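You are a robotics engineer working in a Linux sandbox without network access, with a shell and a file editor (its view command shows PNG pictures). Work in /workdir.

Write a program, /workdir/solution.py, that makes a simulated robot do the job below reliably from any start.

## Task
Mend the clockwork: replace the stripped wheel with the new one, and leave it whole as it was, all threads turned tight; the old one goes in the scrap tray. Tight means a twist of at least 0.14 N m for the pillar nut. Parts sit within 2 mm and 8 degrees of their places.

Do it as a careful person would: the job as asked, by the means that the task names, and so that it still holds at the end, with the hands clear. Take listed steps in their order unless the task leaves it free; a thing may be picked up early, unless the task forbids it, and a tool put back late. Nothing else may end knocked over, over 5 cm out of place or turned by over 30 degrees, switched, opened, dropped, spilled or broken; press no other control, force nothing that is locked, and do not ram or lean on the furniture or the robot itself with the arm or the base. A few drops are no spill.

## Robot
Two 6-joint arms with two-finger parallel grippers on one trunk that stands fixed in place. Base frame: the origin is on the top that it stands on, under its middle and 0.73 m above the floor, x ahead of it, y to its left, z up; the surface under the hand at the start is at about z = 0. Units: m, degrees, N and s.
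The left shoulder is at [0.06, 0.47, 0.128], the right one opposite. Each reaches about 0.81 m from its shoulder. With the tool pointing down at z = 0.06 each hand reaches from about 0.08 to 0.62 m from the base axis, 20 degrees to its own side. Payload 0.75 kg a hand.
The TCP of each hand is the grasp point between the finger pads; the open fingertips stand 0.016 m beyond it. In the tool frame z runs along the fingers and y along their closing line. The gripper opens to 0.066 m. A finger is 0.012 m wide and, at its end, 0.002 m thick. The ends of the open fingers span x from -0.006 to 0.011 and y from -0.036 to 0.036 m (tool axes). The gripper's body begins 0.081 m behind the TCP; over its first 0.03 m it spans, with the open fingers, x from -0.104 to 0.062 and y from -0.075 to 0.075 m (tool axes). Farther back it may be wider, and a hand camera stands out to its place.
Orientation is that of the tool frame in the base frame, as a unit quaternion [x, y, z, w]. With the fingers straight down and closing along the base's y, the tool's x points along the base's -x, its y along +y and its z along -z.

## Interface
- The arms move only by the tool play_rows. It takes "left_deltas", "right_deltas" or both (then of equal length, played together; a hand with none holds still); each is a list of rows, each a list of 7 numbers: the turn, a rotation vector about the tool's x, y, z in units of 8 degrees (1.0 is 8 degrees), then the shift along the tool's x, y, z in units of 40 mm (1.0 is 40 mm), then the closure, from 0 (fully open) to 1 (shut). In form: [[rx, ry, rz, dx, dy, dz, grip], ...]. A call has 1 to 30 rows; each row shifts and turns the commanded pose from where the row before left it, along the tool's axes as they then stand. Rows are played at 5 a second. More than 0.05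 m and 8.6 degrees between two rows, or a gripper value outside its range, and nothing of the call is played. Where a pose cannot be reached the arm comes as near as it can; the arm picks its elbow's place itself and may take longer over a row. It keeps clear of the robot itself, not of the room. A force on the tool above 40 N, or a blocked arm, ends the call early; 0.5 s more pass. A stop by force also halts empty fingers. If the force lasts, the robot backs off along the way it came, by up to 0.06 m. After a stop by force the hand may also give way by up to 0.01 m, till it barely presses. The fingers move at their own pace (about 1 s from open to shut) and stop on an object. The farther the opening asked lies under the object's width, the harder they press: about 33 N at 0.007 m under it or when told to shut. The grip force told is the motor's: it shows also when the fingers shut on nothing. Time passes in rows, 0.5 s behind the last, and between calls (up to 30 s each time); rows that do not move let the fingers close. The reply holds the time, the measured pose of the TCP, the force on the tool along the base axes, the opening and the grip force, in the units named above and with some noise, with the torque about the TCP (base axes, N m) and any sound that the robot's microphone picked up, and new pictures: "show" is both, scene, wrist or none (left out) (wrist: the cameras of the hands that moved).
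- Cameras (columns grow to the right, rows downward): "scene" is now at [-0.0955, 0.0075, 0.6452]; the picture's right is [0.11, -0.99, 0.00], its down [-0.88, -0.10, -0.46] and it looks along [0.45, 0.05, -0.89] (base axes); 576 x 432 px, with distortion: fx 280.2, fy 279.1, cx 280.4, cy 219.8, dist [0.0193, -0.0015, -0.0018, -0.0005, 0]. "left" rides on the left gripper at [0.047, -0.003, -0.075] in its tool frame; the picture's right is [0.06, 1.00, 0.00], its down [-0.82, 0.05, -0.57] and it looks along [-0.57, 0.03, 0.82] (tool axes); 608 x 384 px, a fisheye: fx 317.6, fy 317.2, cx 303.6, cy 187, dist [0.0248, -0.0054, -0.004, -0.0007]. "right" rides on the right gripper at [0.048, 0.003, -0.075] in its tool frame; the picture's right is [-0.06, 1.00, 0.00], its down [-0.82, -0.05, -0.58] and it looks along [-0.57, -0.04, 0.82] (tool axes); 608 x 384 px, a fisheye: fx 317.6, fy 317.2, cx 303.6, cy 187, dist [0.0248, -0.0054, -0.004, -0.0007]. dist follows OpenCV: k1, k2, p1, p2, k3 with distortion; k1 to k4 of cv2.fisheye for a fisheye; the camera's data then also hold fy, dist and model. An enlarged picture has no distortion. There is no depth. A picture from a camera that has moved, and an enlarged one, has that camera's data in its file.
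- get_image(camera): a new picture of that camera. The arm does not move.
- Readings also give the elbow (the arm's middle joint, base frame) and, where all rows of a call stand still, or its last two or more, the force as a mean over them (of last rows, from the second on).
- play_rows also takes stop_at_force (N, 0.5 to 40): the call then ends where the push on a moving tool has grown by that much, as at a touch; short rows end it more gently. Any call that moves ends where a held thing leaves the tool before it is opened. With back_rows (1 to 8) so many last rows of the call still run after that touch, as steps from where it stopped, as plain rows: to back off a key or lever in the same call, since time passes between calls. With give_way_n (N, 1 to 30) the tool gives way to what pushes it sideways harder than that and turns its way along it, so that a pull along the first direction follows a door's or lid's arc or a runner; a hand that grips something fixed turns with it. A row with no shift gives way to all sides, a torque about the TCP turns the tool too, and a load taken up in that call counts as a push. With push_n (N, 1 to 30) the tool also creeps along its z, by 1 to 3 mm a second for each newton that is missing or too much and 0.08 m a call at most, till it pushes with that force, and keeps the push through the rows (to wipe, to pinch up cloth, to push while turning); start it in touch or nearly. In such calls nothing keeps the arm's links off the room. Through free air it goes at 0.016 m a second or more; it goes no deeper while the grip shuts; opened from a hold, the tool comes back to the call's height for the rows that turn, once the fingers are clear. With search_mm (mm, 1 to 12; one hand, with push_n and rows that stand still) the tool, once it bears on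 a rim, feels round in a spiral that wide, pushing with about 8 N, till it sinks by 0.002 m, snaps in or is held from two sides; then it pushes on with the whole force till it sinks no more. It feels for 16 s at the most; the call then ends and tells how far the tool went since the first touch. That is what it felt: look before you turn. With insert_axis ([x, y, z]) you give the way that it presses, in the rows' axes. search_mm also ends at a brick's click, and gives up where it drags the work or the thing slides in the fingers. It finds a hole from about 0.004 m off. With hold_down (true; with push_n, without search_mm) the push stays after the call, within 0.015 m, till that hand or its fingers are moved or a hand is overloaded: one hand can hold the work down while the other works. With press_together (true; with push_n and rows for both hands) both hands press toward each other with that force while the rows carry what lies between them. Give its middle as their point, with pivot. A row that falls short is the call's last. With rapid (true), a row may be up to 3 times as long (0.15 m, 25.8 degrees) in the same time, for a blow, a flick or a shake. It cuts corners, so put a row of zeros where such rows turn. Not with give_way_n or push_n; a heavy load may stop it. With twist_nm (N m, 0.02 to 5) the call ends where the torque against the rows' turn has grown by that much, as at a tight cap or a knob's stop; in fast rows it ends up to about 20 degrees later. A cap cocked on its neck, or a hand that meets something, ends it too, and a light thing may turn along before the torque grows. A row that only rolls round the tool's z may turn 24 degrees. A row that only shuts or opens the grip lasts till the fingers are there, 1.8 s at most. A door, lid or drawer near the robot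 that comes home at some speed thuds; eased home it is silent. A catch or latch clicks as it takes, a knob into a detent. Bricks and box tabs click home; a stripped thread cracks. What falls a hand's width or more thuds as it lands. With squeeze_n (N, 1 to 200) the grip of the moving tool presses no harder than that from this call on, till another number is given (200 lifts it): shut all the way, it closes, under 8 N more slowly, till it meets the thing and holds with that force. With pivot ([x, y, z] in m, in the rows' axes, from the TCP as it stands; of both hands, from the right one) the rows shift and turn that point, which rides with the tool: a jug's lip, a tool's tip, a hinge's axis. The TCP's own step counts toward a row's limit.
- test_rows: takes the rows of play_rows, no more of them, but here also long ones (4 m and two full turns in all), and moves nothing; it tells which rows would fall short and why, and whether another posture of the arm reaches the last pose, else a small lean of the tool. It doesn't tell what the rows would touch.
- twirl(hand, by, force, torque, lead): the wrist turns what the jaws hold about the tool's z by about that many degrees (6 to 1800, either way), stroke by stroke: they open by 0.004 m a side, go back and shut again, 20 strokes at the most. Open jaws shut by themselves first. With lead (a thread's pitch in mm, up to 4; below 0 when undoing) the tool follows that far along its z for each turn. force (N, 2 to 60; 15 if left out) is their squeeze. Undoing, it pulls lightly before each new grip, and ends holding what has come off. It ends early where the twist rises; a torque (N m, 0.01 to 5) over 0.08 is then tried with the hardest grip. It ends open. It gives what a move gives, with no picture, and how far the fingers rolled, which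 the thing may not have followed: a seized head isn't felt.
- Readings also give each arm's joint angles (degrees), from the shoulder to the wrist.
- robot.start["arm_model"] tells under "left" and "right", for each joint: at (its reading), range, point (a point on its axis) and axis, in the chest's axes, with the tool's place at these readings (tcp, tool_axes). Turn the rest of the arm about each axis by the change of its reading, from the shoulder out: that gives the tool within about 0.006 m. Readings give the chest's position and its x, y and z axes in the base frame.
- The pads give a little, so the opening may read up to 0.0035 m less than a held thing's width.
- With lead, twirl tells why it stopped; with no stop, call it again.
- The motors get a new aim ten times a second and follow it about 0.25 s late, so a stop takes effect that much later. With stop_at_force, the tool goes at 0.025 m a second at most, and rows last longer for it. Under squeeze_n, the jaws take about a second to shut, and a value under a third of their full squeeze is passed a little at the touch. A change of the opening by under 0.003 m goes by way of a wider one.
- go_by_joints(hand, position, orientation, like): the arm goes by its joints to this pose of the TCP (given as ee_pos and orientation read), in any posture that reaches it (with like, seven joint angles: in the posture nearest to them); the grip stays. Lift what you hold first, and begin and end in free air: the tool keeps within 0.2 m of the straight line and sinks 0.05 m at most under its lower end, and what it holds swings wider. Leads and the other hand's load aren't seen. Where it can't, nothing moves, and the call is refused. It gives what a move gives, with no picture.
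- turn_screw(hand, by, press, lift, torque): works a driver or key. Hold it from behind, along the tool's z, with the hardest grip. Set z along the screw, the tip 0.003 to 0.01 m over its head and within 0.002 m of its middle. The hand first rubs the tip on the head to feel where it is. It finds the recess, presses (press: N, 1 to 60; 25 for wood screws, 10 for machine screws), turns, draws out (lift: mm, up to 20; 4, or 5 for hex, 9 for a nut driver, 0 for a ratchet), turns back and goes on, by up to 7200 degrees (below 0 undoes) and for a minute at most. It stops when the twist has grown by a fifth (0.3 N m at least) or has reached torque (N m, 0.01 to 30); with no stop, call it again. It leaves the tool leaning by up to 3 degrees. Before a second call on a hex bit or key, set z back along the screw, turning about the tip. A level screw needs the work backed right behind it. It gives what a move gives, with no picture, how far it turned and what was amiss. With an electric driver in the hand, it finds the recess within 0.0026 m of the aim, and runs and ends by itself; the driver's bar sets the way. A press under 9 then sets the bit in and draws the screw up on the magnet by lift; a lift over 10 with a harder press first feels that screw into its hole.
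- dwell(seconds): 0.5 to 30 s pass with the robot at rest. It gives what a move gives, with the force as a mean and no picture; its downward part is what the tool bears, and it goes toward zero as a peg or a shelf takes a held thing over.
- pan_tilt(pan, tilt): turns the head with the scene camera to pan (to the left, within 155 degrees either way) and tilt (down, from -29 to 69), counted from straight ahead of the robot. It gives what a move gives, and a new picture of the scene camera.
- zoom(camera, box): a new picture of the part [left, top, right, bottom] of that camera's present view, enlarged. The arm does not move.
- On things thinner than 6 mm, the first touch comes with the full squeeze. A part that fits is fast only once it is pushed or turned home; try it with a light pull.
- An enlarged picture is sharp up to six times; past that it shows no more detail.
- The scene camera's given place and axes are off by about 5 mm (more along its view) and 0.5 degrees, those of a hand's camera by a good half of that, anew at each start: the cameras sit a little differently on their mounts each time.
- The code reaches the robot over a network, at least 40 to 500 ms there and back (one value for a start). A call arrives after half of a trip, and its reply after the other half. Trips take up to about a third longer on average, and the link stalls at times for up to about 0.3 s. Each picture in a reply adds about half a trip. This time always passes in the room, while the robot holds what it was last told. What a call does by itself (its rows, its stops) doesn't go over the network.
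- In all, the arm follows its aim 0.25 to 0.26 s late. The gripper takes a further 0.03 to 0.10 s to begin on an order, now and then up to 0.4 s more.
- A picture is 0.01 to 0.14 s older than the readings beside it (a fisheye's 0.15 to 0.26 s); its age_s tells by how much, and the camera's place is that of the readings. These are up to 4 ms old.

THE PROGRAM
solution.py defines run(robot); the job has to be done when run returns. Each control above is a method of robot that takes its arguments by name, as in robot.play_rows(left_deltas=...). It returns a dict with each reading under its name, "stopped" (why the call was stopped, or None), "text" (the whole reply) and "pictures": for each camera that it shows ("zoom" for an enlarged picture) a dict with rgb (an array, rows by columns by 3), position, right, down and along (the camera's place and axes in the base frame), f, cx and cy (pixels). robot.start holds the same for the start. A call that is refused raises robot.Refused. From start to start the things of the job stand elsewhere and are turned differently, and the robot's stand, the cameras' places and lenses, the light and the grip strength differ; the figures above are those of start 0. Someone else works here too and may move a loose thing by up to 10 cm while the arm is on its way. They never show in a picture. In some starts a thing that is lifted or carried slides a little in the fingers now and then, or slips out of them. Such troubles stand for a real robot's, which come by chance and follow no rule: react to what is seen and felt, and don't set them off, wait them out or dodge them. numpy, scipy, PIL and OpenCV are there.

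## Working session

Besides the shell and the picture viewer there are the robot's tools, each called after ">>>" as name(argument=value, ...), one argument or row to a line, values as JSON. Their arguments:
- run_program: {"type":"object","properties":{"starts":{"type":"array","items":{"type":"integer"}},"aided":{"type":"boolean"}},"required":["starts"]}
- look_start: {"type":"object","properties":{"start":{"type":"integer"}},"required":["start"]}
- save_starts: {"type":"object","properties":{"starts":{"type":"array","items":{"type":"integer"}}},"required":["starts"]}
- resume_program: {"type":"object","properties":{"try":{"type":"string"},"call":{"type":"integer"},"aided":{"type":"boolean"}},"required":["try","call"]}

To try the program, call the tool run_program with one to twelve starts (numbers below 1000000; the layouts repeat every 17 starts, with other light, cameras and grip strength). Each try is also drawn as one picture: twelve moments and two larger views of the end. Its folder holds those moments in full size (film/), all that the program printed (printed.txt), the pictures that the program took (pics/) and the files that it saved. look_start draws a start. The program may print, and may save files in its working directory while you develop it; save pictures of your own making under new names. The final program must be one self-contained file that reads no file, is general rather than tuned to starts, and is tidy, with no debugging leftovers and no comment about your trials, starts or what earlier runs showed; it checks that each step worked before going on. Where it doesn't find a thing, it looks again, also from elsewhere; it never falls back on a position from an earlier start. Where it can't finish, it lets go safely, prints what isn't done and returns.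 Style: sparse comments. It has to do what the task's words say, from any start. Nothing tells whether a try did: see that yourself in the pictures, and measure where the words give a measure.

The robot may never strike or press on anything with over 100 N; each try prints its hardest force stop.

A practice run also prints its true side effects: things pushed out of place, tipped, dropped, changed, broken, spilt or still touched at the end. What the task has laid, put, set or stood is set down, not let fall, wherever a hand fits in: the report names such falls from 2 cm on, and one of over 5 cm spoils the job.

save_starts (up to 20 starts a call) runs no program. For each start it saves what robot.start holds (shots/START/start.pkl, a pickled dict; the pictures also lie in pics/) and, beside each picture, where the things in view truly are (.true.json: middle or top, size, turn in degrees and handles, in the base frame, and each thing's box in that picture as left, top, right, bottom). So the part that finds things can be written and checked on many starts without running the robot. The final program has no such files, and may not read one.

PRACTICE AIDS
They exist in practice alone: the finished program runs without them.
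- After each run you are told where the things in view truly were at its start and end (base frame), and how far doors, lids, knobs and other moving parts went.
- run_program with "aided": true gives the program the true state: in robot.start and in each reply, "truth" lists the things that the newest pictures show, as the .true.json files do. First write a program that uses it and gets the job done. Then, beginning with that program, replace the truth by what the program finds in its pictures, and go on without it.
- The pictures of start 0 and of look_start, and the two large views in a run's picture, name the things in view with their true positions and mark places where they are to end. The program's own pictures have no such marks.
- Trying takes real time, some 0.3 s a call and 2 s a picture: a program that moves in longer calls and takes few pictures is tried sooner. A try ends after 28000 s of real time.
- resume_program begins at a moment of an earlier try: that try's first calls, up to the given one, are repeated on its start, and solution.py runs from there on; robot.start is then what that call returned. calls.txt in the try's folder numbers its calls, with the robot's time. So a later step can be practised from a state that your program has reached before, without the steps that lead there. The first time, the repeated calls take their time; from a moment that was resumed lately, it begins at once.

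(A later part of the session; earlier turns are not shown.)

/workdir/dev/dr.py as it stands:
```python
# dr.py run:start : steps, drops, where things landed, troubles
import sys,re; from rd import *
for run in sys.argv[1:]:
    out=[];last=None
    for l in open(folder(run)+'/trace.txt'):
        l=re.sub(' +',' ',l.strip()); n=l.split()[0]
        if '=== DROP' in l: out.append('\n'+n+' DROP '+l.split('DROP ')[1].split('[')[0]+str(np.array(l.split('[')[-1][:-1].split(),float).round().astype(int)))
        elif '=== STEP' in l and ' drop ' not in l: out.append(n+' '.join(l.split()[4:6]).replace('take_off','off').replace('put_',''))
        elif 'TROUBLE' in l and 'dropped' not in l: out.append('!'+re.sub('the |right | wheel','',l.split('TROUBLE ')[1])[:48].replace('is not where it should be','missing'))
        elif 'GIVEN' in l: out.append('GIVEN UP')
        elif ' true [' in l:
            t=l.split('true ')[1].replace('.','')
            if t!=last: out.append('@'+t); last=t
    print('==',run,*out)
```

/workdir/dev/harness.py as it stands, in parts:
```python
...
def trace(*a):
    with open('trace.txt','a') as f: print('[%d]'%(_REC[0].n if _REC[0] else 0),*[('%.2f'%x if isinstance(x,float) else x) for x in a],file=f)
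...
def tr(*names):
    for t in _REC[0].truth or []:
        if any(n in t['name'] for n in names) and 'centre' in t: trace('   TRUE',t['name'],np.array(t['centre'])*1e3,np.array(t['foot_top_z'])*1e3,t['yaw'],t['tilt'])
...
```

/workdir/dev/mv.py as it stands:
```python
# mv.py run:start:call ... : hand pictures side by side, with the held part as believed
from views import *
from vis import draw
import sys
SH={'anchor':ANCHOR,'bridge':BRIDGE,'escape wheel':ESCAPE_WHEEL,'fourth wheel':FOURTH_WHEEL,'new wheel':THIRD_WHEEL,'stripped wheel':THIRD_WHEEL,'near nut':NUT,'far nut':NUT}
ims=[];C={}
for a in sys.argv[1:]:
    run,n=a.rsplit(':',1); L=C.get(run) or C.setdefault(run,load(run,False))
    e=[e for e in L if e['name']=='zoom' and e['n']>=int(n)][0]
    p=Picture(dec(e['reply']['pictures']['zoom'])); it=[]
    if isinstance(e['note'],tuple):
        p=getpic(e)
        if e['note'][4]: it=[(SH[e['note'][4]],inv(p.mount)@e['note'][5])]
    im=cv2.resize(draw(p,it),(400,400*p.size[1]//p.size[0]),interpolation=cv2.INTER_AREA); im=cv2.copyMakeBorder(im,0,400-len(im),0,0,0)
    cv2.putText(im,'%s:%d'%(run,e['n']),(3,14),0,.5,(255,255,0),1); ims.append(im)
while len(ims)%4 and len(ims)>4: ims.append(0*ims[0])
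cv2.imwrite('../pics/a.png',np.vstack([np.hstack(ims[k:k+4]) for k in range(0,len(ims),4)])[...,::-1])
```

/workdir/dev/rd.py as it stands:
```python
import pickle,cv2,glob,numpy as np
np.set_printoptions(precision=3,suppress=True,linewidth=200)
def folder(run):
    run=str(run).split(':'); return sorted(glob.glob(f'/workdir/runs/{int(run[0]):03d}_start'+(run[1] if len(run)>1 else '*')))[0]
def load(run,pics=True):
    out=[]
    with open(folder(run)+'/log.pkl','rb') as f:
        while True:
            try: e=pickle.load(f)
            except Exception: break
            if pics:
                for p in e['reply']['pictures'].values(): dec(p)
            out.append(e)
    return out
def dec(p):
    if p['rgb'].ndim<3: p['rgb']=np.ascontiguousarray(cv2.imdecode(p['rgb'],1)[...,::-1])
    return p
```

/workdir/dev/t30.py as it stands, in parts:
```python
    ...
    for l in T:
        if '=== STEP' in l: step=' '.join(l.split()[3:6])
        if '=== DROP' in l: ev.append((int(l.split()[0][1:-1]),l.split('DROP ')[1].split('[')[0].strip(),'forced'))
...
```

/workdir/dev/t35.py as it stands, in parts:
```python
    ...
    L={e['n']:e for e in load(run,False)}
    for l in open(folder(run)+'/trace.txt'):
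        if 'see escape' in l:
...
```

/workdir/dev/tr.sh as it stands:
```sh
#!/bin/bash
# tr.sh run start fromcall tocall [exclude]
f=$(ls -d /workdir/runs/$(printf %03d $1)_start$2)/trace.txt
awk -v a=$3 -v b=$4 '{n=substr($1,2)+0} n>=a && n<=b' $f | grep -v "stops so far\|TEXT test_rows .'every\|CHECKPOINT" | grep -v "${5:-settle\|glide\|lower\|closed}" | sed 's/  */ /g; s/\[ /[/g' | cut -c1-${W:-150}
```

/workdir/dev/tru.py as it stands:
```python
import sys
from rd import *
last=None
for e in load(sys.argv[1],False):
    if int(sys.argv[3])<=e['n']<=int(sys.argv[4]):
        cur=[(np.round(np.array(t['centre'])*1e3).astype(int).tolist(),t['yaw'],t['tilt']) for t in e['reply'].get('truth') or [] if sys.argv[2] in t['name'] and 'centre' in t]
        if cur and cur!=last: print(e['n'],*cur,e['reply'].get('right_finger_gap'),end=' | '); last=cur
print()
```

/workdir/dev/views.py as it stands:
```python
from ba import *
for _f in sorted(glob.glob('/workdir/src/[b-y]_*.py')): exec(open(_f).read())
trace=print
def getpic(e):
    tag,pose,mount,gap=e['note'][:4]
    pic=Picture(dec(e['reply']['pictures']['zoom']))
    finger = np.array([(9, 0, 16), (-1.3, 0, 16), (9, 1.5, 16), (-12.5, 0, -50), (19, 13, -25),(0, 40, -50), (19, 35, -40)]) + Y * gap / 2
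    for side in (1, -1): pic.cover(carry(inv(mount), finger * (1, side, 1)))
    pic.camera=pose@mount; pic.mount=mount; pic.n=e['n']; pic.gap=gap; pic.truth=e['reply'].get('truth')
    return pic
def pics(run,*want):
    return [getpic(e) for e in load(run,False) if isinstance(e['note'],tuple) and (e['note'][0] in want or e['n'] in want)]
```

>>> run_program(
  starts=[55,56,57,64],
  aided=true,
)

```text
start 55: the program ran to its end; ended at 1400 s after 873 calls; force stops 0; side effects: none; picture: runs/026_start55/film.png
truly, at the start (base frame, m): new wheel middle [0.28, -0.068, 0.021], turned 32.0 degrees; fourth wheel middle [0.18, -0.106, 0.04], turned -90.0 degrees; escape wheel middle [0.172, -0.124, 0.04], turned -90.0 degrees; blue anchor middle [0.173, -0.139, 0.04], turned -90.0 degrees; train bridge middle [0.163, -0.124, 0.057], turned -90.0 degrees; pillar nut middle [0.145, -0.087, 0.063], turned -90.0 degrees; pillar nut middle [0.179, -0.161, 0.063], turned -90.0 degrees; stripped wheel middle [0.171, -0.085, 0.04], turned -90.0 degrees; scrap tray top [0.133, 0.241, 0.004], turned -87.0 degrees; brass frame middle [0.171, -0.085, 0.043], turned -90.0 degrees; bridge rest middle [0.157, 0.074, 0.007], turned -71.0 degrees; leaflet middle [0.346, 0.264, 0.133], turned -91.0 degrees; arbor block middle [0.146, -0.303, 0.009], turned -117.0 degrees; scrap tray middle [0.133, 0.241, 0.011], turned -87.0 degrees
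truly, at the end (base frame, m): new wheel middle [0.28, -0.068, 0.021], turned 32.0 degrees; fourth wheel middle [0.181, -0.106, 0.04], turned -90.0 degrees; escape wheel middle [0.172, -0.124, 0.04], turned -90.0 degrees; blue anchor middle [0.174, -0.139, 0.04], turned -92.0 degrees; train bridge middle [0.163, -0.124, 0.057], turned -90.0 degrees; pillar nut middle [0.145, -0.087, 0.063], turned 180.0 degrees; pillar nut middle [0.256, -0.219, 0.005], turned 8.0 degrees; stripped wheel middle [0.171, -0.085, 0.04], turned -90.0 degrees; scrap tray top [0.133, 0.241, 0.004], turned -87.0 degrees; arbor block middle [0.146, -0.303, 0.009], turned -117.0 degrees; leaflet middle [0.346, 0.264, 0.133], turned -91.0 degrees; scrap tray middle [0.133, 0.241, 0.011], turned -87.0 degrees; brass frame middle [0.171, -0.085, 0.043], turned -90.0 degrees; bridge rest middle [0.157, 0.074, 0.007], turned -71.0 degrees
The clockwork is mended.

start 56: the program ran to its end; ended at 1272 s after 920 calls; force stops 0; side effects: none; picture: runs/026_start56/film.png
truly, at the start (base frame, m): new wheel middle [0.052, -0.176, 0.021], turned 77.0 degrees; fourth wheel middle [0.18, -0.056, 0.04], turned -90.0 degrees; escape wheel middle [0.172, -0.074, 0.04], turned -90.0 degrees; blue anchor middle [0.173, -0.089, 0.04], turned -90.0 degrees; train bridge middle [0.163, -0.074, 0.057], turned -90.0 degrees; pillar nut middle [0.145, -0.037, 0.063], turned -90.0 degrees; pillar nut middle [0.179, -0.111, 0.063], turned -90.0 degrees; stripped wheel middle [0.171, -0.035, 0.04], turned -90.0 degrees; scrap tray top [0.05, 0.258, 0.004], turned -54.0 degrees; arbor block middle [0.179, -0.313, 0.009], turned -114.0 degrees; brass frame middle [0.171, -0.035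, 0.043], turned -90.0 degrees; leaflet middle [0.311, 0.332, 0.133], turned -89.0 degrees; bridge rest middle [0.078, 0.099, 0.007], turned -72.0 degrees; scrap tray middle [0.05, 0.258, 0.011], turned -54.0 degrees
truly, at the end (base frame, m): new wheel middle [0.052, -0.176, 0.021], turned 77.0 degrees; fourth wheel middle [0.181, -0.056, 0.04], turned -90.0 degrees; blue anchor middle [0.174, -0.088, 0.04], turned -100.0 degrees; train bridge middle [0.164, -0.074, 0.057], turned -89.0 degrees; pillar nut middle [0.145, -0.037, 0.063], turned 20.0 degrees; pillar nut middle [0.214, -0.188, 0.005], turned 37.0 degrees; stripped wheel middle [0.171, -0.035, 0.04], turned -90.0 degrees; scrap tray top [0.05, 0.258, 0.004], turned -54.0 degrees; leaflet middle [0.311, 0.332, 0.133], turned -89.0 degrees; arbor block middle [0.179, -0.313, 0.009], turned -114.0 degrees; scrap tray middle [0.05, 0.258, 0.011], turned -54.0 degrees; bridge rest middle [0.078, 0.099, 0.007], turned -72.0 degrees; brass frame middle [0.171, -0.035, 0.043], turned -90.0 degrees
Not done: the anchor may stand askew

start 57: the program crashed; ended at 1261 s after 876 calls; force stops 0; side effects: none; picture: runs/026_start57/film.png
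truly, at the start (base frame, m): new wheel middle [0.33, -0.028, 0.021], turned -138.0 degrees; fourth wheel middle [0.13, -0.006, 0.04], turned -90.0 degrees; escape wheel middle [0.122, -0.024, 0.04], turned -90.0 degrees; blue anchor middle [0.123, -0.039, 0.04], turned -90.0 degrees; train bridge middle [0.113, -0.024, 0.057], turned -90.0 degrees; pillar nut middle [0.095, 0.013, 0.063], turned -90.0 degrees; pillar nut middle [0.129, -0.061, 0.063], turned -90.0 degrees; stripped wheel middle [0.121, 0.015, 0.04], turned -90.0 degrees; scrap tray top [0.008, 0.265, 0.004], turned -71.0 degrees; leaflet middle [0.275, 0.342, 0.133], turned -93.0 degrees; brass frame middle [0.121, 0.015, 0.043], turned -90.0 degrees; bridge rest middle [0.029, 0.133, 0.007], turned -106.0 degrees; scrap tray middle [0.008, 0.265, 0.011], turned -71.0 degrees
truly, at the end (base frame, m): new wheel middle [0.33, -0.028, 0.021], turned -138.0 degrees; fourth wheel middle [0.131, -0.006, 0.04], turned -90.0 degrees; escape wheel middle [0.122, -0.024, 0.04], turned -90.0 degrees; blue anchor middle [0.123, -0.039, 0.04], turned -90.0 degrees; train bridge middle [0.113, -0.024, 0.057], turned -90.0 degrees; pillar nut middle [0.096, -0.143, 0.009], turned -65.0 degrees; pillar nut middle [0.161, -0.14, 0.005], turned -82.0 degrees; stripped wheel middle [0.121, 0.015, 0.04], turned -90.0 degrees; scrap tray top [0.008, 0.265, 0.004], turned -71.0 degrees; leaflet middle [0.275, 0.342, 0.133], turned -93.0 degrees; arbor block middle [0.19, -0.268, 0.009], turned -84.0 degrees; scrap tray middle [0.008, 0.265, 0.011], turned -71.0 degrees; bridge rest middle [0.029, 0.133, 0.007], turned -106.0 degrees; brass frame middle [0.121, 0.015, 0.043], turned -90.0 degrees
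Traceback (most recent call last):
  File "solution.py", line 1540, in take
    self.reach_for(arm, part)
    ~~~~~~~~~~~~~~^^^^^^^^^^^
  File "solution.py", line 1485, in reach_for
    self.inspect(arm, part)
    ~~~~~~~~~~~~^^^^^^^^^^^
  File "solution.py", line 1423, in inspect
    hand = hands[self.easiest(arm, hands)]
                 ~~~~~~~~~~~~^^^^^^^^^^^^
  File "solution.py", line 1330, in easiest
    raise NoWay(f"the {arm.side} hand cannot get there")
<run_path>.NoWay: the right hand cannot get there

During handling of the above exception, another exception occurred:

Traceback (most recent call last):
  File "solution.py", line 2016, in run
    rec=Rec(robot); j=Dev(rec); j.unfold(); j.work(); j.finish()
                                            ~~~~~~^^
  File "solution.py", line 1879, in work
    action(part)
    ~~~~~~^^^^^^
  File "solution.py", line 1543, in take
    self.reach_for(arm, part)
    ~~~~~~~~~~~~~~^^^^^^^^^^^
  File "solution.py", line 1485, in reach_for
    self.inspect(arm, part)
    ~~~~~~~~~~~~^^^^^^^^^^^
  File "solution.py", line 1423, in inspect
    hand = hands[self.easiest(arm, hands)]
                 ~~~~~~~~~~~~^^^^^^^^^^^^
  File "solution.py", line 1330, in easiest
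    raise NoWay(f"the {arm.side} hand cannot get there")
<run_path>.NoWay: the left hand cannot get there

start 64: the program ran to its end; ended at 1515 s after 924 calls; force stops 0; side effects: none; picture: runs/026_start64/film.png
truly, at the start (base frame, m): new wheel middle [0.298, 0.026, 0.021], turned 114.0 degrees; fourth wheel middle [0.18, 0.044, 0.04], turned -90.0 degrees; escape wheel middle [0.172, 0.026, 0.04], turned -90.0 degrees; blue anchor middle [0.173, 0.011, 0.04], turned -90.0 degrees; train bridge middle [0.163, 0.026, 0.057], turned -90.0 degrees; pillar nut middle [0.145, 0.063, 0.063], turned -90.0 degrees; pillar nut middle [0.179, -0.011, 0.063], turned -90.0 degrees; stripped wheel middle [0.171, 0.065, 0.04], turned -90.0 degrees; scrap tray top [0.027, 0.287, 0.004], turned -73.0 degrees; leaflet middle [0.331, 0.359, 0.133], turned -88.0 degrees; brass frame middle [0.171, 0.065, 0.043], turned -90.0 degrees; arbor block middle [0.103, -0.16, 0.009], turned -77.0 degrees; bridge rest middle [0.073, 0.164, 0.007], turned -60.0 degrees; scrap tray middle [0.027, 0.287, 0.011], turned -73.0 degrees
truly, at the end (base frame, m): new wheel middle [0.298, 0.026, 0.021], turned 114.0 degrees; fourth wheel middle [0.18, 0.044, 0.04], turned -90.0 degrees; escape wheel middle [0.172, 0.026, 0.04], turned -90.0 degrees; blue anchor middle [0.173, 0.012, 0.04], turned -90.0 degrees; train bridge middle [0.163, 0.026, 0.057], turned -91.0 degrees; pillar nut middle [0.145, 0.063, 0.063], turned 95.0 degrees; pillar nut middle [0.214, -0.086, 0.005], turned -21.0 degrees; stripped wheel middle [0.171, 0.065, 0.04], turned -90.0 degrees; scrap tray top [0.027, 0.287, 0.004], turned -73.0 degrees; leaflet middle [0.331, 0.359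, 0.133], turned -88.0 degrees; scrap tray middle [0.027, 0.287, 0.011], turned -73.0 degrees; arbor block middle [0.103, -0.16, 0.009], turned -77.0 degrees; bridge rest middle [0.073, 0.164, 0.007], turned -60.0 degrees; brass frame middle [0.171, 0.065, 0.043], turned -90.0 degrees
Not done: the anchor may stand askew
```

```bash
cd /workdir/dev; python3 dr.py 26:55 26:56 26:57 26:64 | cut -c1-1500
```

```text
== 26:55 [16]off far [88]away far [103]off near [188]away near [203]off bridge [222]away bridge [237]check_train bridge [249]back bridge [267]away bridge [282]back bridge [322]take near [345]away near [367]take near [389]away near [413]take near [434]away near [452]back near !near nut slides over thread, so it is upside dow [496]away near [515]take near [537]away near [556]take near [578]away near [600]take near [622]away near [650]back near !near nut missing [663]back near [679]away near [702]back near [825]set_anchor anchor
== 26:56 [17]off far [85]away far [101]off near [179]away near [194]off bridge [215]away bridge [231]check_train bridge [243]back bridge !bridge missing [255]back bridge [274]away bridge [290]back bridge [340]take near [364]away near [385]take near [410]away near [433]back near !near nut slides over thread, so it is upside dow [474]away near [493]take near [518]away near [543]take near [565]away near [588]back near [742]set_anchor anchor !stopped in row 1 (hand): held thing left tool; c [831]set_anchor anchor !anchor stands askew
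== 26:57 [17]off far [100]away far [115]off near [227]away near [244]off bridge [266]away bridge [283]check_train bridge [295]back bridge [315]away bridge [330]back bridge [369]take near [394]away near [414]take near [442]away near [466]take near [489]away near [509]back near !near nut slides over thread, so it is upside dow [546]away near [565]take near [586]away near [605]take near [633]away near [653]take near [676]away near [696]take near [732]away near !something is in way of hand [752]away near [807]take near !left hand cannot get there [816]take near !left hand cannot get there [821]take near !left hand cannot get there [826]take near !left hand cannot get there [831]take near !left hand cannot get there [836]take near !left hand cannot get there [841]take near !left hand cannot get there [846]take near !left hand cannot get there [851]take near !left hand cannot get there [856]take near !left hand cannot get there [861]take near !left hand cannot get there [866]take near !left hand cannot get there [871]take near !left hand cannot get there [876]take near !left hand cannot get there
== 26:64 [18]off far [114]away far [129]off near [207]away near [222]off bridge [246]away bridge [263]check_train bridge [275]back bridge [298]away bridge [313]back bridge !bridge missing [325]back bridge [345]away bridge [361]back bridge [417]take near [447]away near [466]take near [490]away near [512]take near [538]away near [562]back near !near nut slides over thread, so it is upside dow [604]away near [622]take near [646]away near [670]take near [691]away near [711]back near !near nut missing [778]back near
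```

```bash
cd /workdir/dev && cat > fl.py <<'EOF'
# fl.py run:start : true tilt of the near nut at each step, and holds
import sys,re; from rd import *
for run in sys.argv[1:]:
    out=[];tr=[];on=False
    for l in open(folder(run)+'/trace.txt'):
        l=re.sub(' +',' ',l.strip()); n=l.split()[0]
        if 'TRUE pillar' in l: tr.append(l.split('nut ')[1].split(']')[0].replace('.','').replace('[ ','[')+'] t'+l.split()[-1])
        if '=== STEP' in l:
            on|='take near' in l
            if on and 'away' not in l: out.append('\n'+n+l.split()[4]+' '+tr[-2])
        if on and 'easiest' in l: out.append('(y%d l%d)'%tuple(map(float,l.split()[-3:-1])))
        if on and 'closed' in l and len([o for o in out[-6:] if o[0]=='g'])<2: out.append('g'+l.split()[-1])
        if on and 'TROUBLE' in l: out.append('!'+l.split('TROUBLE ')[1][-22:])
    print('==',run,' '.join(out)[:1900])
EOF
python3 fl.py 26:55 26:56 26:57 26:64
```

```text
== 26:55 
[322]take [266 -159 5] t0 (y90 l0) (y87 l30) g17.50 (y-90 l32) 
[367]take [318 -239 5] t0 (y90 l0) (y110 l36) g18.60 (y-90 l32) 
[413]take [300 -290 9] t90 (y90 l0) (y90 l12) g17.50 (y90 l42) 
[452]put_back [318 -241 5] t180 (y86 l0) g17.50 (y89 l0) !, so it is upside down (y200 l0) 
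[515]take [290 -279 5] t180 (y90 l0) (y103 l6) g18.60 (y30 l2) 
[556]take [278 -339 5] t180 (y90 l0) (y96 l36) g18.90 (y-90 l32) 
[600]take [333 -231 9] t90 (y90 l0) (y86 l6) g17.50 (y30 l42) 
[650]put_back [356 -339 5] t0 (y137 l0) !not where it should be 
[663]put_back [385 -401 5] t0 (y135 l24) g18.40 (y-20 l23) 
[702]put_back [267 -309 5] t0 (y90 l0) g18.60 (y89 l0) 
[825]set_anchor [145 -87 63] t0
== 26:56 
[340]take [273 -168 5] t0 (y90 l0) (y52 l30) g18.50 (y90 l42) 
[385]take [332 -301 9] t90 (y90 l0) (y86 l24) g17.50 (y-20 l42) 
[433]put_back [370 -202 5] t180 (y153 l0) g17.50 (y90 l0) !, so it is upside down (y150 l1) 
[493]take [283 -169 5] t180 (y90 l0) (y57 l30) g17.50 (y-90 l42) 
[543]take [322 -126 9] t90 (y90 l0) (y89 l42) g17.50 (y90 l32) 
[588]put_back [322 -198 5] t0 (y86 l0) g17.50 (y90 l0) 
[742]set_anchor [145 -37 63] t0 !s now the measured one 
[831]set_anchor [145 -37 63] t0 !he anchor stands askew
== 26:57 
[369]take [211 -101 5] t0 (y90 l0) (y82 l12) g17.90 (y150 l15) 
[414]take [61 -171 5] t0 (y90 l0) (y65 l36) g17.90 (y270 l32) 
[466]take [-2 -158 9] t90 (y90 l0) (y91 l0) g17.90 (y30 l42) 
[509]put_back [56 -154 5] t180 (y94 l0) g18.80 (y89 l0) !, so it is upside down (y90 l0) 
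[565]take [101 -152 5] t180 (y90 l0) (y79 l6) g17.90 (y90 l1) 
[605]take [91 -211 5] t178 (y90 l0) (y86 l6) g18.50 (y150 l1) 
[653]take [231 -111 5] t180 (y90 l0) (y75 l12) g19.00 (y150 l18) 
[696]take [52 -172 5] t177 (y90 l0) (y76 l36) g17.60 (y200 l32) ! way of the right hand (y200 l32) 
[807]take [96 -143 9] t90 ! hand cannot get there 
[816]take [96 -143 9] t90 ! hand cannot get there 
[821]take [96 -143 9] t90 ! hand cannot get there 
[826]take [96 -143 9] t90 ! hand cannot get there 
[831]take [96 -143 9] t90 ! hand cannot get there 
[836]take [96 -143 9] t90 ! hand cannot get there 
[841]take [96 -143 9] t90 ! hand cannot get there 
[846]take [96 -143 9] t90 ! hand cannot get there 
[851]take [96 -143 9] t90 ! hand cannot get there 
[856]take [96 -143 9] t90 ! hand cannot get there 
[861]take [96 -143 9] t90 ! hand cannot get there 
[866]take [96 -143 9] t90 ! hand cannot get there 
[871]take [96 -143 9] t90 ! hand cannot get there 
[876]take [96 -143 9] t90 ! hand cannot get there
== 26:64 
[417]take [263 -47 5] t0 (y90 l0) (y86 l18) g17.80 (y-20 l18) 
[466]take [295 -178 5] t0 (y90 l0) (y70 l36) g17.50 (y-90 l32) 
[512]take [283 -119 9] t90 (y90 l0) (y-90 l18) g17.50 (y200 l32) 
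[562]put_back [351 -107 5] t180 (y92 l0) g18.90 (y89 l0) !, so it is upside down (y200 l1) 
[622]take [264 -47 5] t180 (y90 l0) (y88 l36) g18.90 (y-90 l32) 
[670]take [270 -107 9] t90 (y90 l0) (y88 l6) g17.50 (y90 l42) 
[711]put_back [264 -51 5] t0 (y94 l0) g17.50 (y89 l0) !not where it should be 
[778]put_back [100 79 5] t0 (y93 l0) g18.50 (y89 l0) g17.80
```

```bash
cd /workdir/dev && W=150 ./tr.sh 26 56 742 925 "settle\|glide\|oblong\|fix\|TRUE [^b]" | head -50; python3 tru.py 26:56 "anchor" 742 925 | cut -c1-1500; python3 tru.py 26:55 "anchor" 825 925 | cut -c1-600
```

```text
[742] see near nut 0.61 [0.01 -0.02 0.07 0.03 -0.15 0.01] [142. -37.95 58.47] 0.15 0.54
[742] off [0.01 -0.02 0.07] 0.15 0.01
[742] === STEP 22 set_anchor anchor
[745] see anchor 0.55 [0.05 0.15 0.2 0.36 0. 0.08] [171.61 -93.83 19.19] 0.37 1.66
[745] TRUE blue anchor [173. -89. 40.] [19. 61.] -90.00 1
[764] TRUE blue anchor [173. -89. 40.] [19. 61.] -83.00 1
[770] see anchor 0.53 [-0.05 -0. -0.03 -0.09 -0.21 -3.82] [171.56 -93.83 19.16] 0.46 6.84
[770] TRUE blue anchor [173. -89. 40.] [19. 61.] -84.00 1
[778] TRUE blue anchor [175. -89. 40.] [19. 61.] -101.00 1
[783] see anchor 0.57 [-0. 0.03 -0.02 0.07 -0.19 -15.04] [171.56 -93.81 19.14] 0.46 -8.20
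[783] TRUE blue anchor [174. -89. 40.] [19. 61.] -100.00 1
[799] TRUE blue anchor [175. -89. 40.] [19. 61.] -101.00 1
[805] see anchor 0.57 [0.03 0.01 0.03 -0. 0.08 0.2 ] [171.59 -93.79 19.16] 0.43 -7.99
[805] TRUE blue anchor [174. -89. 40.] [19. 61.] -99.00 1
[824] TEXT play_rows ['stopped in row 1 (right hand): the held thing left the tool; the commanded pose is now the measured one'] stopped in row 1 (rig
[824] TROUBLE stopped in row 1 (right hand): the held thing left the tool; the commanded pose is now the measured one
[824] TRUE blue anchor [174. -89. 40.] [19. 61.] -100.00 1
[831] === STEP 23 set_anchor anchor
[834] see anchor 0.56 [0.07 -0.01 0.07 0.21 0.26 -0.11] [171.72 -94.04 19.23] 0.27 -8.06
[834] TRUE blue anchor [174. -89. 40.] [19. 61.] -99.00 1
[853] TRUE blue anchor [175. -89. 40.] [19. 61.] -101.00 1
[858] see anchor 0.57 [-0.06 0. -0.06 -0.23 -0.21 -0.39] [171.66 -94.04 19.17] 0.44 -8.45
[858] TRUE blue anchor [174. -89. 40.] [19. 61.] -100.00 1
[874] TRUE blue anchor [174. -89. 40.] [19. 61.] -99.00 1
[879] see anchor 0.56 [0.01 0.08 -0. 0.01 0.05 1.59] [171.67 -93.96 19.17] 0.44 -6.85
[879] TRUE blue anchor [174. -88. 40.] [19. 61.] -99.00 1
[895] TRUE blue anchor [174. -88. 40.] [19. 61.] -101.00 1
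[901] see anchor 0.56 [-0. -0.07 0.01 0.1 -0.02 -1.95] [171.67 -94.03 19.18] 0.34 -8.80
[901] TRUE blue anchor [174. -88. 40.] [19. 61.] -101.00 1
[909] TRUE blue anchor [175. -89. 40.] [19. 61.] -101.00 1
[913] TROUBLE the anchor stands askew
[913] TRUE blue anchor [174. -88. 40.] [19. 61.] -100.00 1
742 ([173, -89, 40], -90.0, 1) None | 758 ([173, -89, 40], -89.0, 1) 0.0177 | 764 ([173, -89, 40], -83.0, 1) 0.0055 | 765 ([173, -89, 40], -84.0, 1) 0.0185 | 778 ([175, -89, 40], -101.0, 1) 0.0053 | 779 ([174, -89, 40], -100.0, 1) 0.0182 | 795 ([174, -89, 40], -99.0, 1) 0.0182 | 799 ([175, -89, 40], -101.0, 1) 0.0065 | 800 ([174, -89, 40], -99.0, 1) 0.0185 | 824 ([174, -89, 40], -100.0, 1) 0.006 | 825 ([174, -89, 40], -99.0, 1) 0.006 | 853 ([175, -89, 40], -101.0, 1) 0.0065 | 854 ([174, -89, 40], -100.0, 1) 0.0185 | 874 ([174, -89, 40], -99.0, 1) 0.007 | 875 ([174, -88, 40], -99.0, 1) 0.018 | 887 ([174, -88, 40], -98.0, 1) 0.018 | 895 ([174, -88, 40], -101.0, 1) 0.0065 | 909 ([175, -89, 40], -101.0, 1) 0.006 | 910 ([174, -88, 40], -100.0, 1) 0.018 | 
825 ([173, -139, 40], -90.0, 1) None | 845 ([175, -139, 40], -101.0, 1) 0.0065 | 846 ([174, -139, 40], -99.0, 1) 0.0175 | 866 ([174, -139, 40], -92.0, 1) 0.0073 | 
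```

```bash
cd /workdir/dev && W=150 ./tr.sh 26 57 732 810 "glide\|oblong\|fix\|TRUE [^p]" | awk '/hunt/{split($0,a,"] "); split(a[3],b," "); if(b[1]<0.3) next} {print}' | head -50; python3 tru.py 26:56 "train" 240 256 | cut -c1-400;  python3 tru.py 26:64 "train" 310 326 | cut -c1-400; W=150 ./tr.sh 26 64 728 778 "settle\|glide\|oblong\|fix\|TRUE [^p]" | awk '/hunt/{split($0,a,"] "); split(a[3],b," "); if(b[1]<0.3) next} {print}' | head -40
```

```text
[732] held near nut 0.52 [-1.22 -0.17 -0.21 -0.03 -0.1 1.99] 0.55 [-1.94 -0.23 1.36 -0.09 -1.78 3.02] 17.60
[732] TRUE pillar nut [56. -177. 35.] [30. 40.] 106.00 178
[732] TRUE pillar nut [161. -140. 5.] [0. 9.] -82.00 0
[732] === STEP 25 put_away near nut
[733] easiest 16 [91.47 -143.2 25. ] 200.00 32.00 26.00
[735] held near nut 0.57 [0.04 -0.05 0.04 -0. 0.45 0.2 ] 0.57 [0.09 -0.05 -0.04 0.01 0.64 0.25] 17.60
[735] bare [-0.29 -0.28 -0.28 -0.28 -0.27 -0.27 -0.27] 224
[735] settle [12.51 -0.25 -46.53 -1.28 1.55 1.72] 12.51 [-0.13 -0.15 0.34 -4.64 -0.74 4.56] 3.20
[736] settle [-8.95 -6.01 -51.95 -1.65 2.81 1.07] 10.78 [-0.17 -0.19 0.34 -4.4 -0.73 4.32] -3.10
[737] settle [-10.16 -5.24 -57.8 -2.15 2.9 1.11] 11.43 [-0.17 -0.22 0.34 -4.16 -0.8 4.08] -2.80
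[738] settle [-8.58 -6.03 -62.74 -2.88 2.31 0.79] 10.49 [-0.17 -0.27 0.34 -3.92 -0.79 3.84] -3.30
[739] settle [-8.36 -3.72 -66.38 -1.15 2.48 0.82] 9.15 [-0.17 -0.27 0.24 -3.68 -0.75 3.6 ] -3.10
[740] settle [-7.43 -5.42 -71.42 -2.33 2.03 0.64] 9.20 [-0.17 -0.25 0.24 -3.44 -0.68 3.36] -2.70
[741] settle [-7.82 -3.08 -75.14 -1.13 2.21 1.1 ] 8.40 [-0.17 -0.25 0.17 -3.2 -0.66 3.12] -2.40
[742] settle [-7.1 -4.62 -80.04 -2.09 1.93 0.84] 8.48 [-0.17 -0.26 0.17 -2.96 -0.67 2.88] -1.90
[743] settle [-7.36 -2.78 -83.82 -0.84 2.08 1.21] 7.87 [-0.17 -0.26 0.16 -2.72 -0.73 2.64] -2.90
[744] settle [-6.43 -2.72 -87.02 -1.24 1.8 0.76] 6.98 [-0.17 -0.28 0.16 -2.48 -0.75 2.4 ] -3.70
[745] settle [-5.96 -3.48 -90.8 -2.01 1.56 0.68] 6.91 [-0.17 -0.28 0.16 -2.24 -0.75 2.16] -2.10
[745] TROUBLE something is in the way of the right hand
[745] TRUE pillar nut [107. -138. 109.] [95. 123.] -116.00 114
[745] TRUE pillar nut [161. -140. 5.] [0. 9.] -82.00 0
[752] TRUE pillar nut [146. -295. 299.] [288. 310.] 91.00 146
[752] TRUE pillar nut [161. -140. 5.] [0. 9.] -82.00 0
[752] === STEP 26 put_away near nut
[753] easiest 16 [91.42 -143.26 24.99] 200.00 32.00 28.57
[755] held near nut 0.56 [-0.18 0.03 0.01 0. 0.06 0.23] 0.57 [-0.28 0.03 0.19 0.01 -0.13 0.21] 17.60
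[755] bare [-0.29 -0.28 -0.28 -0.28 -0.27 -0.27 -0.27] 203
[755] settle [14.86 -1.53 -46.52 -2.11 4.21 1.53] 14.94 [-0.24 -0.5 0.5 -3.68 -0.81 3.6 ] 3.20
[756] settle [-7.77 -3.63 -50.59 -1.44 1.98 0.69] 8.58 [-0.22 -0.45 0.42 -3.44 -0.79 3.36] -1.80
[757] settle [-6.77 -4.68 -55.51 -2.48 1.47 0.51] 8.23 [-0.22 -0.39 0.42 -3.2 -0.74 3.12] -2.80
[758] settle [-6.67 -2.33 -58.24 -1.04 1.55 0.68] 7.06 [-0.22 -0.39 0.33 -2.96 -0.72 2.88] -4.50
[759] settle [-5. -4.31 -63.01 -2.15 1.02 0.36] 6.60 [-0.22 -0.31 0.33 -2.72 -0.68 2.64] -1.70
[760] settle [-6.24 -2.53 -66.58 -1.13 1.47 0.79] 6.73 [-0.22 -0.31 0.3 -2.48 -0.73 2.4 ] -3.00
[761] settle [-5.71 -2.69 -69.95 -1.69 1.3 0.41] 6.32 [-0.22 -0.28 0.3 -2.24 -0.73 2.16] -2.90
[762] settle [-5.5 -1.06 -72.07 -0.75 1.26 0.64] 5.61 [-0.22 -0.28 0.23 -2. -0.75 1.92] -2.20
[763] settle [-4.61 -0.94 -72.78 -0.16 0.92 0.59] 4.70 [-0.22 -0.28 0.18 -1.76 -0.74 1.68] -2.90
[764] settle [-3.97 -1.37 -74.84 -0.53 0.75 0.38] 4.20 [-0.22 -0.29 0.18 -1.52 -0.8 1.44] -3.30
[765] settle [-3.15 -2.54 -77.35 -1.09 0.42 0.08] 4.05 [-0.22 -0.26 0.18 -1.28 -0.75 1.2 ] -2.80
[766] lower [-4.08 -3.57 -82.54 -1.43 0.92 0.33] 2.50 1.81 3.00
[767] lower [-4.49 -2.88 -82.09 -1.76 1.45 0.49] 2.50 0.45 2.00
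[768] lower [-4.45 -2.34 -79.27 -2.2 1.81 0.68] 3.50 2.82 2.90
[769] lower [-4. -1.89 -77.31 -2.23 2.01 0.9 ] 2.50 1.96 2.30
[770] lower [-2.96 -1.67 -75.07 -2.4 2.32 1.06] 2.50 2.25 2.50
[771] lower [-2.35 -0.93 -73.04 -2.72 2.57 1.31] 2.50 2.03 3.10
[772] lower [-1.83 -1.53 -70.65 -3.06 2.85 1.29] 2.50 2.39 1.50
[773] lower [-1.46 -0.8 -68.35 -3.48 2.96 1.25] 2.50 2.30 2.20
[774] lower [-1.47 -0.95 -66.63 -3.48 2.94 1.22] 2.50 1.72 4.00
[775] lower [-0.54 -1.08 -64.73 -3.44 3.04 1.34] 2.50 1.90 3.00
[776] lower [-0.46 -0.65 -62.62 -3.41 3.06 1.18] 2.50 2.12 2.70
[777] lower [-0.17 -0.24 -59.97 -3.41 3.03 1.14] 2.50 2.64 2.90
240 ([293, -89, 2], -91.0, 0) None | 246 ([296, -159, 2], -93.0, 0) 0.0403 | 247 ([296, -168, 2], -93.0, 0) None | 
310 ([283, -127, 2], -90.0, 0) 0.015 | 316 ([348, -143, 2], -81.0, 1) 0.0399 | 317 ([364, -147, 2], -78.0, 0) None | 318 ([363, -147, 2], -77.0, 0) 0.0399 | 
[730] closed near nut 17.50
[734] held near nut 0.49 [-0.09 -0.17 -0.14 -0.02 -0.01 0.23] 0.49 [0.16 -0.16 -0.48 -0.05 0.54 0.44] 17.50
[735] easiest 0 [151.75 64.16 81.66] 89.97 0.28 78.76
[737] held near nut 0.52 [0.04 -0.02 -0.05 0.01 -0.01 0.3 ] 0.52 [0.1 -0.02 -0.23 0.05 -0.1 0.58] 17.50
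[742] held near nut 0.54 [0.01 0.01 0.01 -0.01 0.08 0.12] 0.54 [0.02 0.01 -0.08 -0.02 -0.09 0.09] 17.50
[746] lower [0.03 -0.06 -6.66 0.27 -0.27 -0.21] 2.50 2.41 3.40
[747] lower [-0.07 -0.16 -4.56 0.27 -0.27 -0.2 ] 2.50 2.10 3.50
[748] lower [-0.17 -0.56 -2.47 0.27 -0.26 -0.18] 2.50 2.10 2.50
[749] lower [0.01 -0.89 -2.18 0.2 -0.19 0.15] 2.50 0.28 1.90
[750] lower [0.04 -0.58 -0.47 0.21 -0.19 0.48] 3.50 1.71 4.30
[751] lower [-0.02 -0.57 -0.45 0.21 -0.03 0.49] 2.50 0.02 3.70
[752] lower [0.06 -0.68 -0.42 -0.19 0.05 0.67] 3.50 0.03 5.00
[753] lower [0.07 -0.67 -0.4 -0.52 0.05 0.7 ] 4.50 0.02 9.20
[753] inserted near nut 0.40
[753] TRUE pillar nut [145. 63. 68.] [63. 72.] -158.00 0
[753] TRUE pillar nut [214. -86. 5.] [0. 9.] -21.00 0
[757] stroke ends [-82, 242]
[763] closed near nut 18.90
[764] wound -324 18.90 0.09 6.80 71.13 [(-121.0, 0.069), (-21.0, 0.0)]
[768] closed near nut 4.20
[769] TROUBLE the near nut is not where it should be
[769] TRUE pillar nut [100. 79. 5.] [0. 9.] 134.00 0
[769] TRUE pillar nut [214. -86. 5.] [0. 9.] -21.00 0
[778] hunt near nut [102.91 74.61 12. ] 0.75 [106.62 77.09 3.67] 0.26 19.64
[778] TRUE pillar nut [100. 79. 5.] [0. 9.] 134.00 0
[778] TRUE pillar nut [214. -86. 5.] [0. 9.] -21.00 0
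[778] === STEP 26 put_back near nut
```

```bash
cd /workdir/dev && W=150 ./tr.sh 26 57 788 812 "glide\|oblong\|fix\|TRUE [^p]\|settle" | head -30; W=170 ./tr.sh 26 64 759 763 "glide" | tail -3; cat > t36.py <<'EOF'
import glob,re,numpy as np
np.set_printoptions(precision=2,suppress=True,linewidth=200)
for d in sorted(glob.glob('/workdir/runs/02[3456]_start*')):
    S=[];last=None;big=[]
    for l in open(d+'/trace.txt'):
        if ' settle ' in l:
            a=re.findall(r'\[([^\]]*)\]',l); S.append(np.array(a[2].split(),float)); last=(a[0],float(a[1].split()[2]))
        elif 'TEXT' not in l:
            if last and abs(last[1])>3: big.append(last)
            last=None
    S=np.array(S); print(d[-11:],S.min(0),S.max(0),big)
EOF
python3 t36.py
```

```text
[788] lower [0.6 0.2 -32.16 -3.31 2.48 0.46] 2.50 2.93 3.90
[789] lower [0.37 0.36 -30.12 -3.26 2.46 0.32] 2.50 2.04 3.20
[789] set down near nut [95.88 -141.55 42.46]
[796] hunt near nut [98.24 -141.36 12. ] 0.42 [93.89 -142.13 8.95] 89.51 27.18
[797] hunt near nut [156.09 -137.01 12. ] 0.11 [151.53 -142.39 10.85] 89.54 -130.80
[798] hunt near nut [138.96 -63.82 40. ] 0.40 [149.55 -72.47 26.89] 95.82 86.79
[799] hunt near nut [104.22 13.26 40. ] 0.19 [104.74 22.1 37.88] 80.04 -52.79
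[802] hunt near nut [98.61 -143.02 12. ] 0.55 [93.49 -141.13 9.58] 90.39 -152.14
[803] hunt near nut [157.68 -136.22 12. ] 0.11 [154.76 -138.61 11.31] 160.37 8.00
[804] hunt near nut [132.66 -57.92 40. ] 0.35 [141.8 -70.59 44.87] 90.72 87.72
[805] hunt near nut [110.49 16.32 40. ] 0.31 [106.29 -3.3 46.56] 60.98 7.41
[806] hunt near nut [143.34 -332.34 12. ] 0.28 [139.93 -330.27 10.62] 109.75 -173.69
[807] hunt near nut [-67.16 21.84 12. ] 0.65 [18.77 33.58 43.34] 93.52 -90.40
[807] TRUE pillar nut [96. -143. 9.] [-4. 22.] -65.00 90
[807] TRUE pillar nut [161. -140. 5.] [0. 9.] -82.00 0
[807] === STEP 27 take near nut
[809] TROUBLE the left hand cannot get there
[809] TRUE pillar nut [96. -143. 9.] [-4. 22.] -65.00 90
[809] TRUE pillar nut [161. -140. 5.] [0. 9.] -82.00 0
[761] settle [-0.36 0.85 2.83 0.54 -0.01 -0.04] 0.92 [0.1 -1.49 0.86 -0.22 -1.02 0.19] -1.00
[762] settle [0.66 -0.72 0.94 -0.01 -0.21 -0.04] 0.98 [0.1 -1.52 0.86 -0.27 -0.96 0.2 ] -0.60
[763] closed near nut 18.90
023_start40 [-0.64 -1.34 -0.72 -0.24 -0.92 -1.24] [0.1  0.21 0.41 0.18 0.24 0.2 ] []
023_start41 [-0.08 -1.95 -0.86 -0.11 -0.89 -0.51] [ 0.17 -0.43  0.79  0.32  0.34  0.23] []
023_start42 [-0.24 -1.44 -0.77 -0.21 -0.82 -0.33] [ 0.19 -0.45  0.31  0.16  0.17  0.65] []
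023_start43 [-0.46 -1.4  -0.92 -0.12 -0.46 -0.77] [ 0.28 -0.6   0.46  0.37  0.32  0.29] []
024_start44 [-0.05 -1.44 -0.92 -0.11 -0.79 -0.17] [0.94 0.   0.46 0.39 0.2  1.19] []
024_start46 [-0.41 -1.56 -1.61 -0.12 -0.49 -0.35] [ 0.18 -0.07  0.1   0.3   0.97  0.37] []
024_start47 [-0.45 -1.22 -2.11 -0.13 -0.3  -0.59] [ 0.18  0.29 -0.25  0.39  0.79  0.39] []
024_start48 [-0.08 -1.58 -0.61 -0.31 -0.63 -0.72] [ 0.46 -0.6   0.34  0.16  0.17  0.18] []
024_start49 [-0.1  -2.12 -0.93 -0.45 -0.82 -0.3 ] [0.7  0.11 1.09 0.37 0.47 0.83] []
024_start50 [-0.6  -1.43 -0.8  -0.18 -0.6  -1.3 ] [ 0.08 -0.71  0.37  0.24  0.3   0.19] []
024_start54 [-2.86 -1.05 -2.25 -1.41 -0.14 -0.54] [ 0.16  1.65 -0.28  0.65  1.6   0.82] [('186', -10.78)]
024_start62 [-0.95 -1.82 -0.81 -0.37 -0.68 -1.05] [ 0.2  -0.39  0.72  0.24  0.41  0.36] []
025_start47 [-0.24 -1.28 -3.6  -0.41 -0.79 -0.26] [1.07 0.61 0.96 0.23 1.35 1.1 ] []
025_start51 [-1.26 -1.36 -0.7  -0.81 -1.52 -1.22] [0.04 0.29 0.38 0.38 0.09 0.11] []
025_start52 [-0.43 -1.1  -0.83 -0.39 -1.11 -1.06] [ 0.66 -0.13  0.51  0.25  0.26  0.71] [('743', -3.04), ('762', -5.44)]
025_start53 [-1.71 -0.95 -1.12 -0.72 -1.18 -1.94] [0.08 0.28 0.28 0.25 0.2  0.21] []
026_start55 [-0.64 -0.96 -1.6  -0.57 -0.41 -1.8 ] [ 0.48  0.31 -0.31  1.68  0.54  0.78] []
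026_start56 [-0.34 -2.22 -0.46 -0.77 -1.   -1.02] [0.78 0.25 1.8  1.43 0.16 1.19] []
026_start57 [-0.49 -1.39 -0.79 -4.96 -1.24 -0.53] [0.12 0.28 0.5  0.34 0.27 4.88] [('745', -90.8), ('765', -77.35)]
026_start64 [-0.37 -1.95 -0.6  -1.14 -1.3  -1.41] [ 0.25 -0.19  1.37  1.6   0.24  1.13] []
```

```bash
cd /workdir/dev && W=170 ./tr.sh 26 64 753 768 "glide\|TRUE"; python3 tru.py 26:64 "pillar nut" 752 770 | sed 's/(\[214[^)]*)//g'; cat > t37.py <<'EOF'
from rd import *
for e in load('26:64',False):
    if 752<=e['n']<=768 and e['name']=='play_rows':
        r=e['reply']; print(e['n'],len(e['args']['right_deltas']),r['time'],np.array(r['right_ee_pos'])*1e3,r['right_finger_gap'],r['right_ft_force'][2],r['right_joint angles'])
EOF
python3 t37.py; W=170 ./tr.sh 24 54 172 190 "TRUE" | cut -c1-130; python3 mv.py 26:57:807 26:57:802 26:56:745 26:56:770
```

```text
[753] lower [0.07 -0.67 -0.4 -0.52 0.05 0.7 ] 4.50 0.02 9.20
[753] inserted near nut 0.40
[757] stroke ends [-82, 242]
[759] settle [-1.2 -7.94 0.57 -0.43 0.06 0.58] 8.03 [0.1 -1.26 0.77 -0.21 -0.98 0.19] 1.20
[760] settle [0.31 -0.43 3.17 0.29 -0.03 0.12] 0.54 [0.1 -1.41 0.86 -0.21 -1.01 0.16] 1.00
[761] settle [-0.36 0.85 2.83 0.54 -0.01 -0.04] 0.92 [0.1 -1.49 0.86 -0.22 -1.02 0.19] -1.00
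[762] settle [0.66 -0.72 0.94 -0.01 -0.21 -0.04] 0.98 [0.1 -1.52 0.86 -0.27 -0.96 0.2 ] -0.60
[763] closed near nut 18.90
[764] wound -324 18.90 0.09 6.80 71.13 [(-121.0, 0.069), (-21.0, 0.0)]
[766] settle [-1.76 0.59 -0.56 -0.18 0.09 0.8 ] 1.85 [0.1 -1.52 0.86 -0.27 -0.96 0.2 ] -0.90
[767] settle [-1.18 -0.31 -0.81 -0.43 -0.19 0.4 ] 1.22 [0.1 -1.52 0.86 -0.21 -0.94 0.09] 0.60
[768] closed near nut 4.20
752 ([145, 63, 68], -158.0, 0)  0.0175 | 764 ([145, 67, 73], -121.0, 0)  0.0189 | 765 ([100, 79, 5], 134.0, 0)  0.0441 | 
752 4 1244.5 [146.4  68.8  80.2] 0.0175 5.0 [81.9, 43.0, 0.0, 52.1, -2.9, 85.3, -10.9]
753 5 1246.4 [146.4  68.7  80.2] 0.0175 9.2 [81.9, 42.7, 0.0, 52.8, -2.9, 84.7, -10.9]
754 2 1247.6 [146.4  68.7  80.2] 0.0175 0.2 [81.9, 42.7, 0.0, 52.8, -2.9, 84.7, -10.9]
755 1 1248.7 [146.   68.2  80.2] 0.0315 -0.6 [81.9, 42.7, 0.0, 52.8, -2.8, 84.8, -10.9]
758 1 1250.4 [146.4  69.9  80.1] 0.0437 1.2 [81.9, 42.7, 0.0, 52.8, -2.8, 84.3, -10.9]
759 6 1252.4 [146.1  69.4  79.8] 0.0437 1.2 [81.9, 42.7, 0.0, 52.8, -2.7, 84.4, -162.6]
760 3 1253.8 [144.8  62.1  77.3] 0.0437 1.0 [81.9, 41.3, 0.0, 55.8, -2.7, 83.5, -163.0]
761 2 1254.9 [145.5  60.9  77.7] 0.0437 -1.0 [81.9, 41.3, 0.0, 55.8, -2.9, 83.7, -163.1]
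762 2 1256.1 [144.5  62.3  79.5] 0.0437 -0.6 [81.9, 41.1, 0.0, 55.8, -2.6, 83.4, -163.1]
763 1 1258.0 [144.8  60.9  79.7] 0.0189 0.1 [82.0, 41.1, 0.0, 55.8, -2.8, 83.8, -163.1]
764 15 1261.9 [147.1  64.2  85.2] 0.0189 6.8 [81.7, 40.7, 0.0, 55.4, -2.7, 83.3, 160.0]
765 1 1263.3 [146.7  62.2  81.4] 0.0441 2.0 [81.7, 40.7, 0.0, 56.2, -2.6, 83.0, 160.4]
766 15 1267.1 [146.8  61.   80.3] 0.0441 -0.9 [81.7, 40.7, 0.0, 56.4, -2.8, 83.0, -162.5]
767 2 1268.2 [146.3  61.8  80.5] 0.0441 0.6 [81.7, 40.7, 0.0, 56.4, -2.6, 82.8, -163.0]
768 1 1271.3 [145.   61.1  79. ] 0.0042 -0.4 [81.8, 40.6, 0.0, 56.7, -2.4, 82.8, -163.6]
[172] wound 315 17.70 -0.09 3.60 63.73 [(-151.0, 0.061), (46.0, 0.0)]
[176] settle [27.56 -3.62 -5.41 0.24 -1.49 -2.84] 27.79 [-0.46 0.82 -0.49 0.6 0.42 -0.32] -2.90
[177] settle [27.64 -2.68 -4.41 0.41 -1.48 -2.35] 27.77 [-0.7 0.82 -0.49 0.36 0.46 -0.28] -1.00
[178] settle [27.41 -2.39 -4.4 0.33 -1.4 -2.35] 27.52 [-0.94 0.82 -0.49 0.12 0.47 -0.25] -1.00
[179] settle [27.38 -2.61 -4.09 0.25 -1.32 -2.18] 27.50 [-1.18 0.82 -0.49 -0.12 0.45 -0.29] 2.50
[180] settle [26.78 -2.7 -5.08 0.23 -1.16 -2.83] 26.91 [-1.42 0.82 -0.49 -0.36 0.36 -0.14] 0.40
[181] settle [27.35 -2.75 -3.98 0.07 -1.17 -2.5 ] 27.48 [-1.66 0.82 -0.49 -0.6 0.45 -0.11] -0.10
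[182] settle [26.43 -3.07 -5.06 -0.01 -0.93 -1.93] 26.61 [-1.9 0.82 -0.49 -0.84 0.4 -0.27] 1.80
[183] settle [26.26 -2.7 -5.23 0.13 -0.76 -2.99] 26.40 [-2.14 0.82 -0.49 -1.07 0.37 -0.14] 0.70
[184] settle [24.74 -2.99 -7.19 0.12 -0.44 -2.51] 24.92 [-2.38 0.82 -0.49 -1.19 0.26 -0.17] 2.60
[185] settle [23.12 -4.61 -8.4 -0.3 -0.38 -2.68] 23.57 [-2.62 0.82 -0.49 -1.31 0.3 -0.1 ] 2.40
[186] settle [21.36 -4.99 -10.78 -0.22 -0.29 -1.96] 21.93 [-2.86 0.82 -0.43 -1.41 0.28 -0.21] 1.20
[186] TROUBLE something is in the way of the right hand
[188] glide [122.3 -294.48 312.74] 71.03 [-1.08 2.02 -1.9 0.13 0.69 -0.72] [-1. -1. -1. 1. 1. -1.]
```

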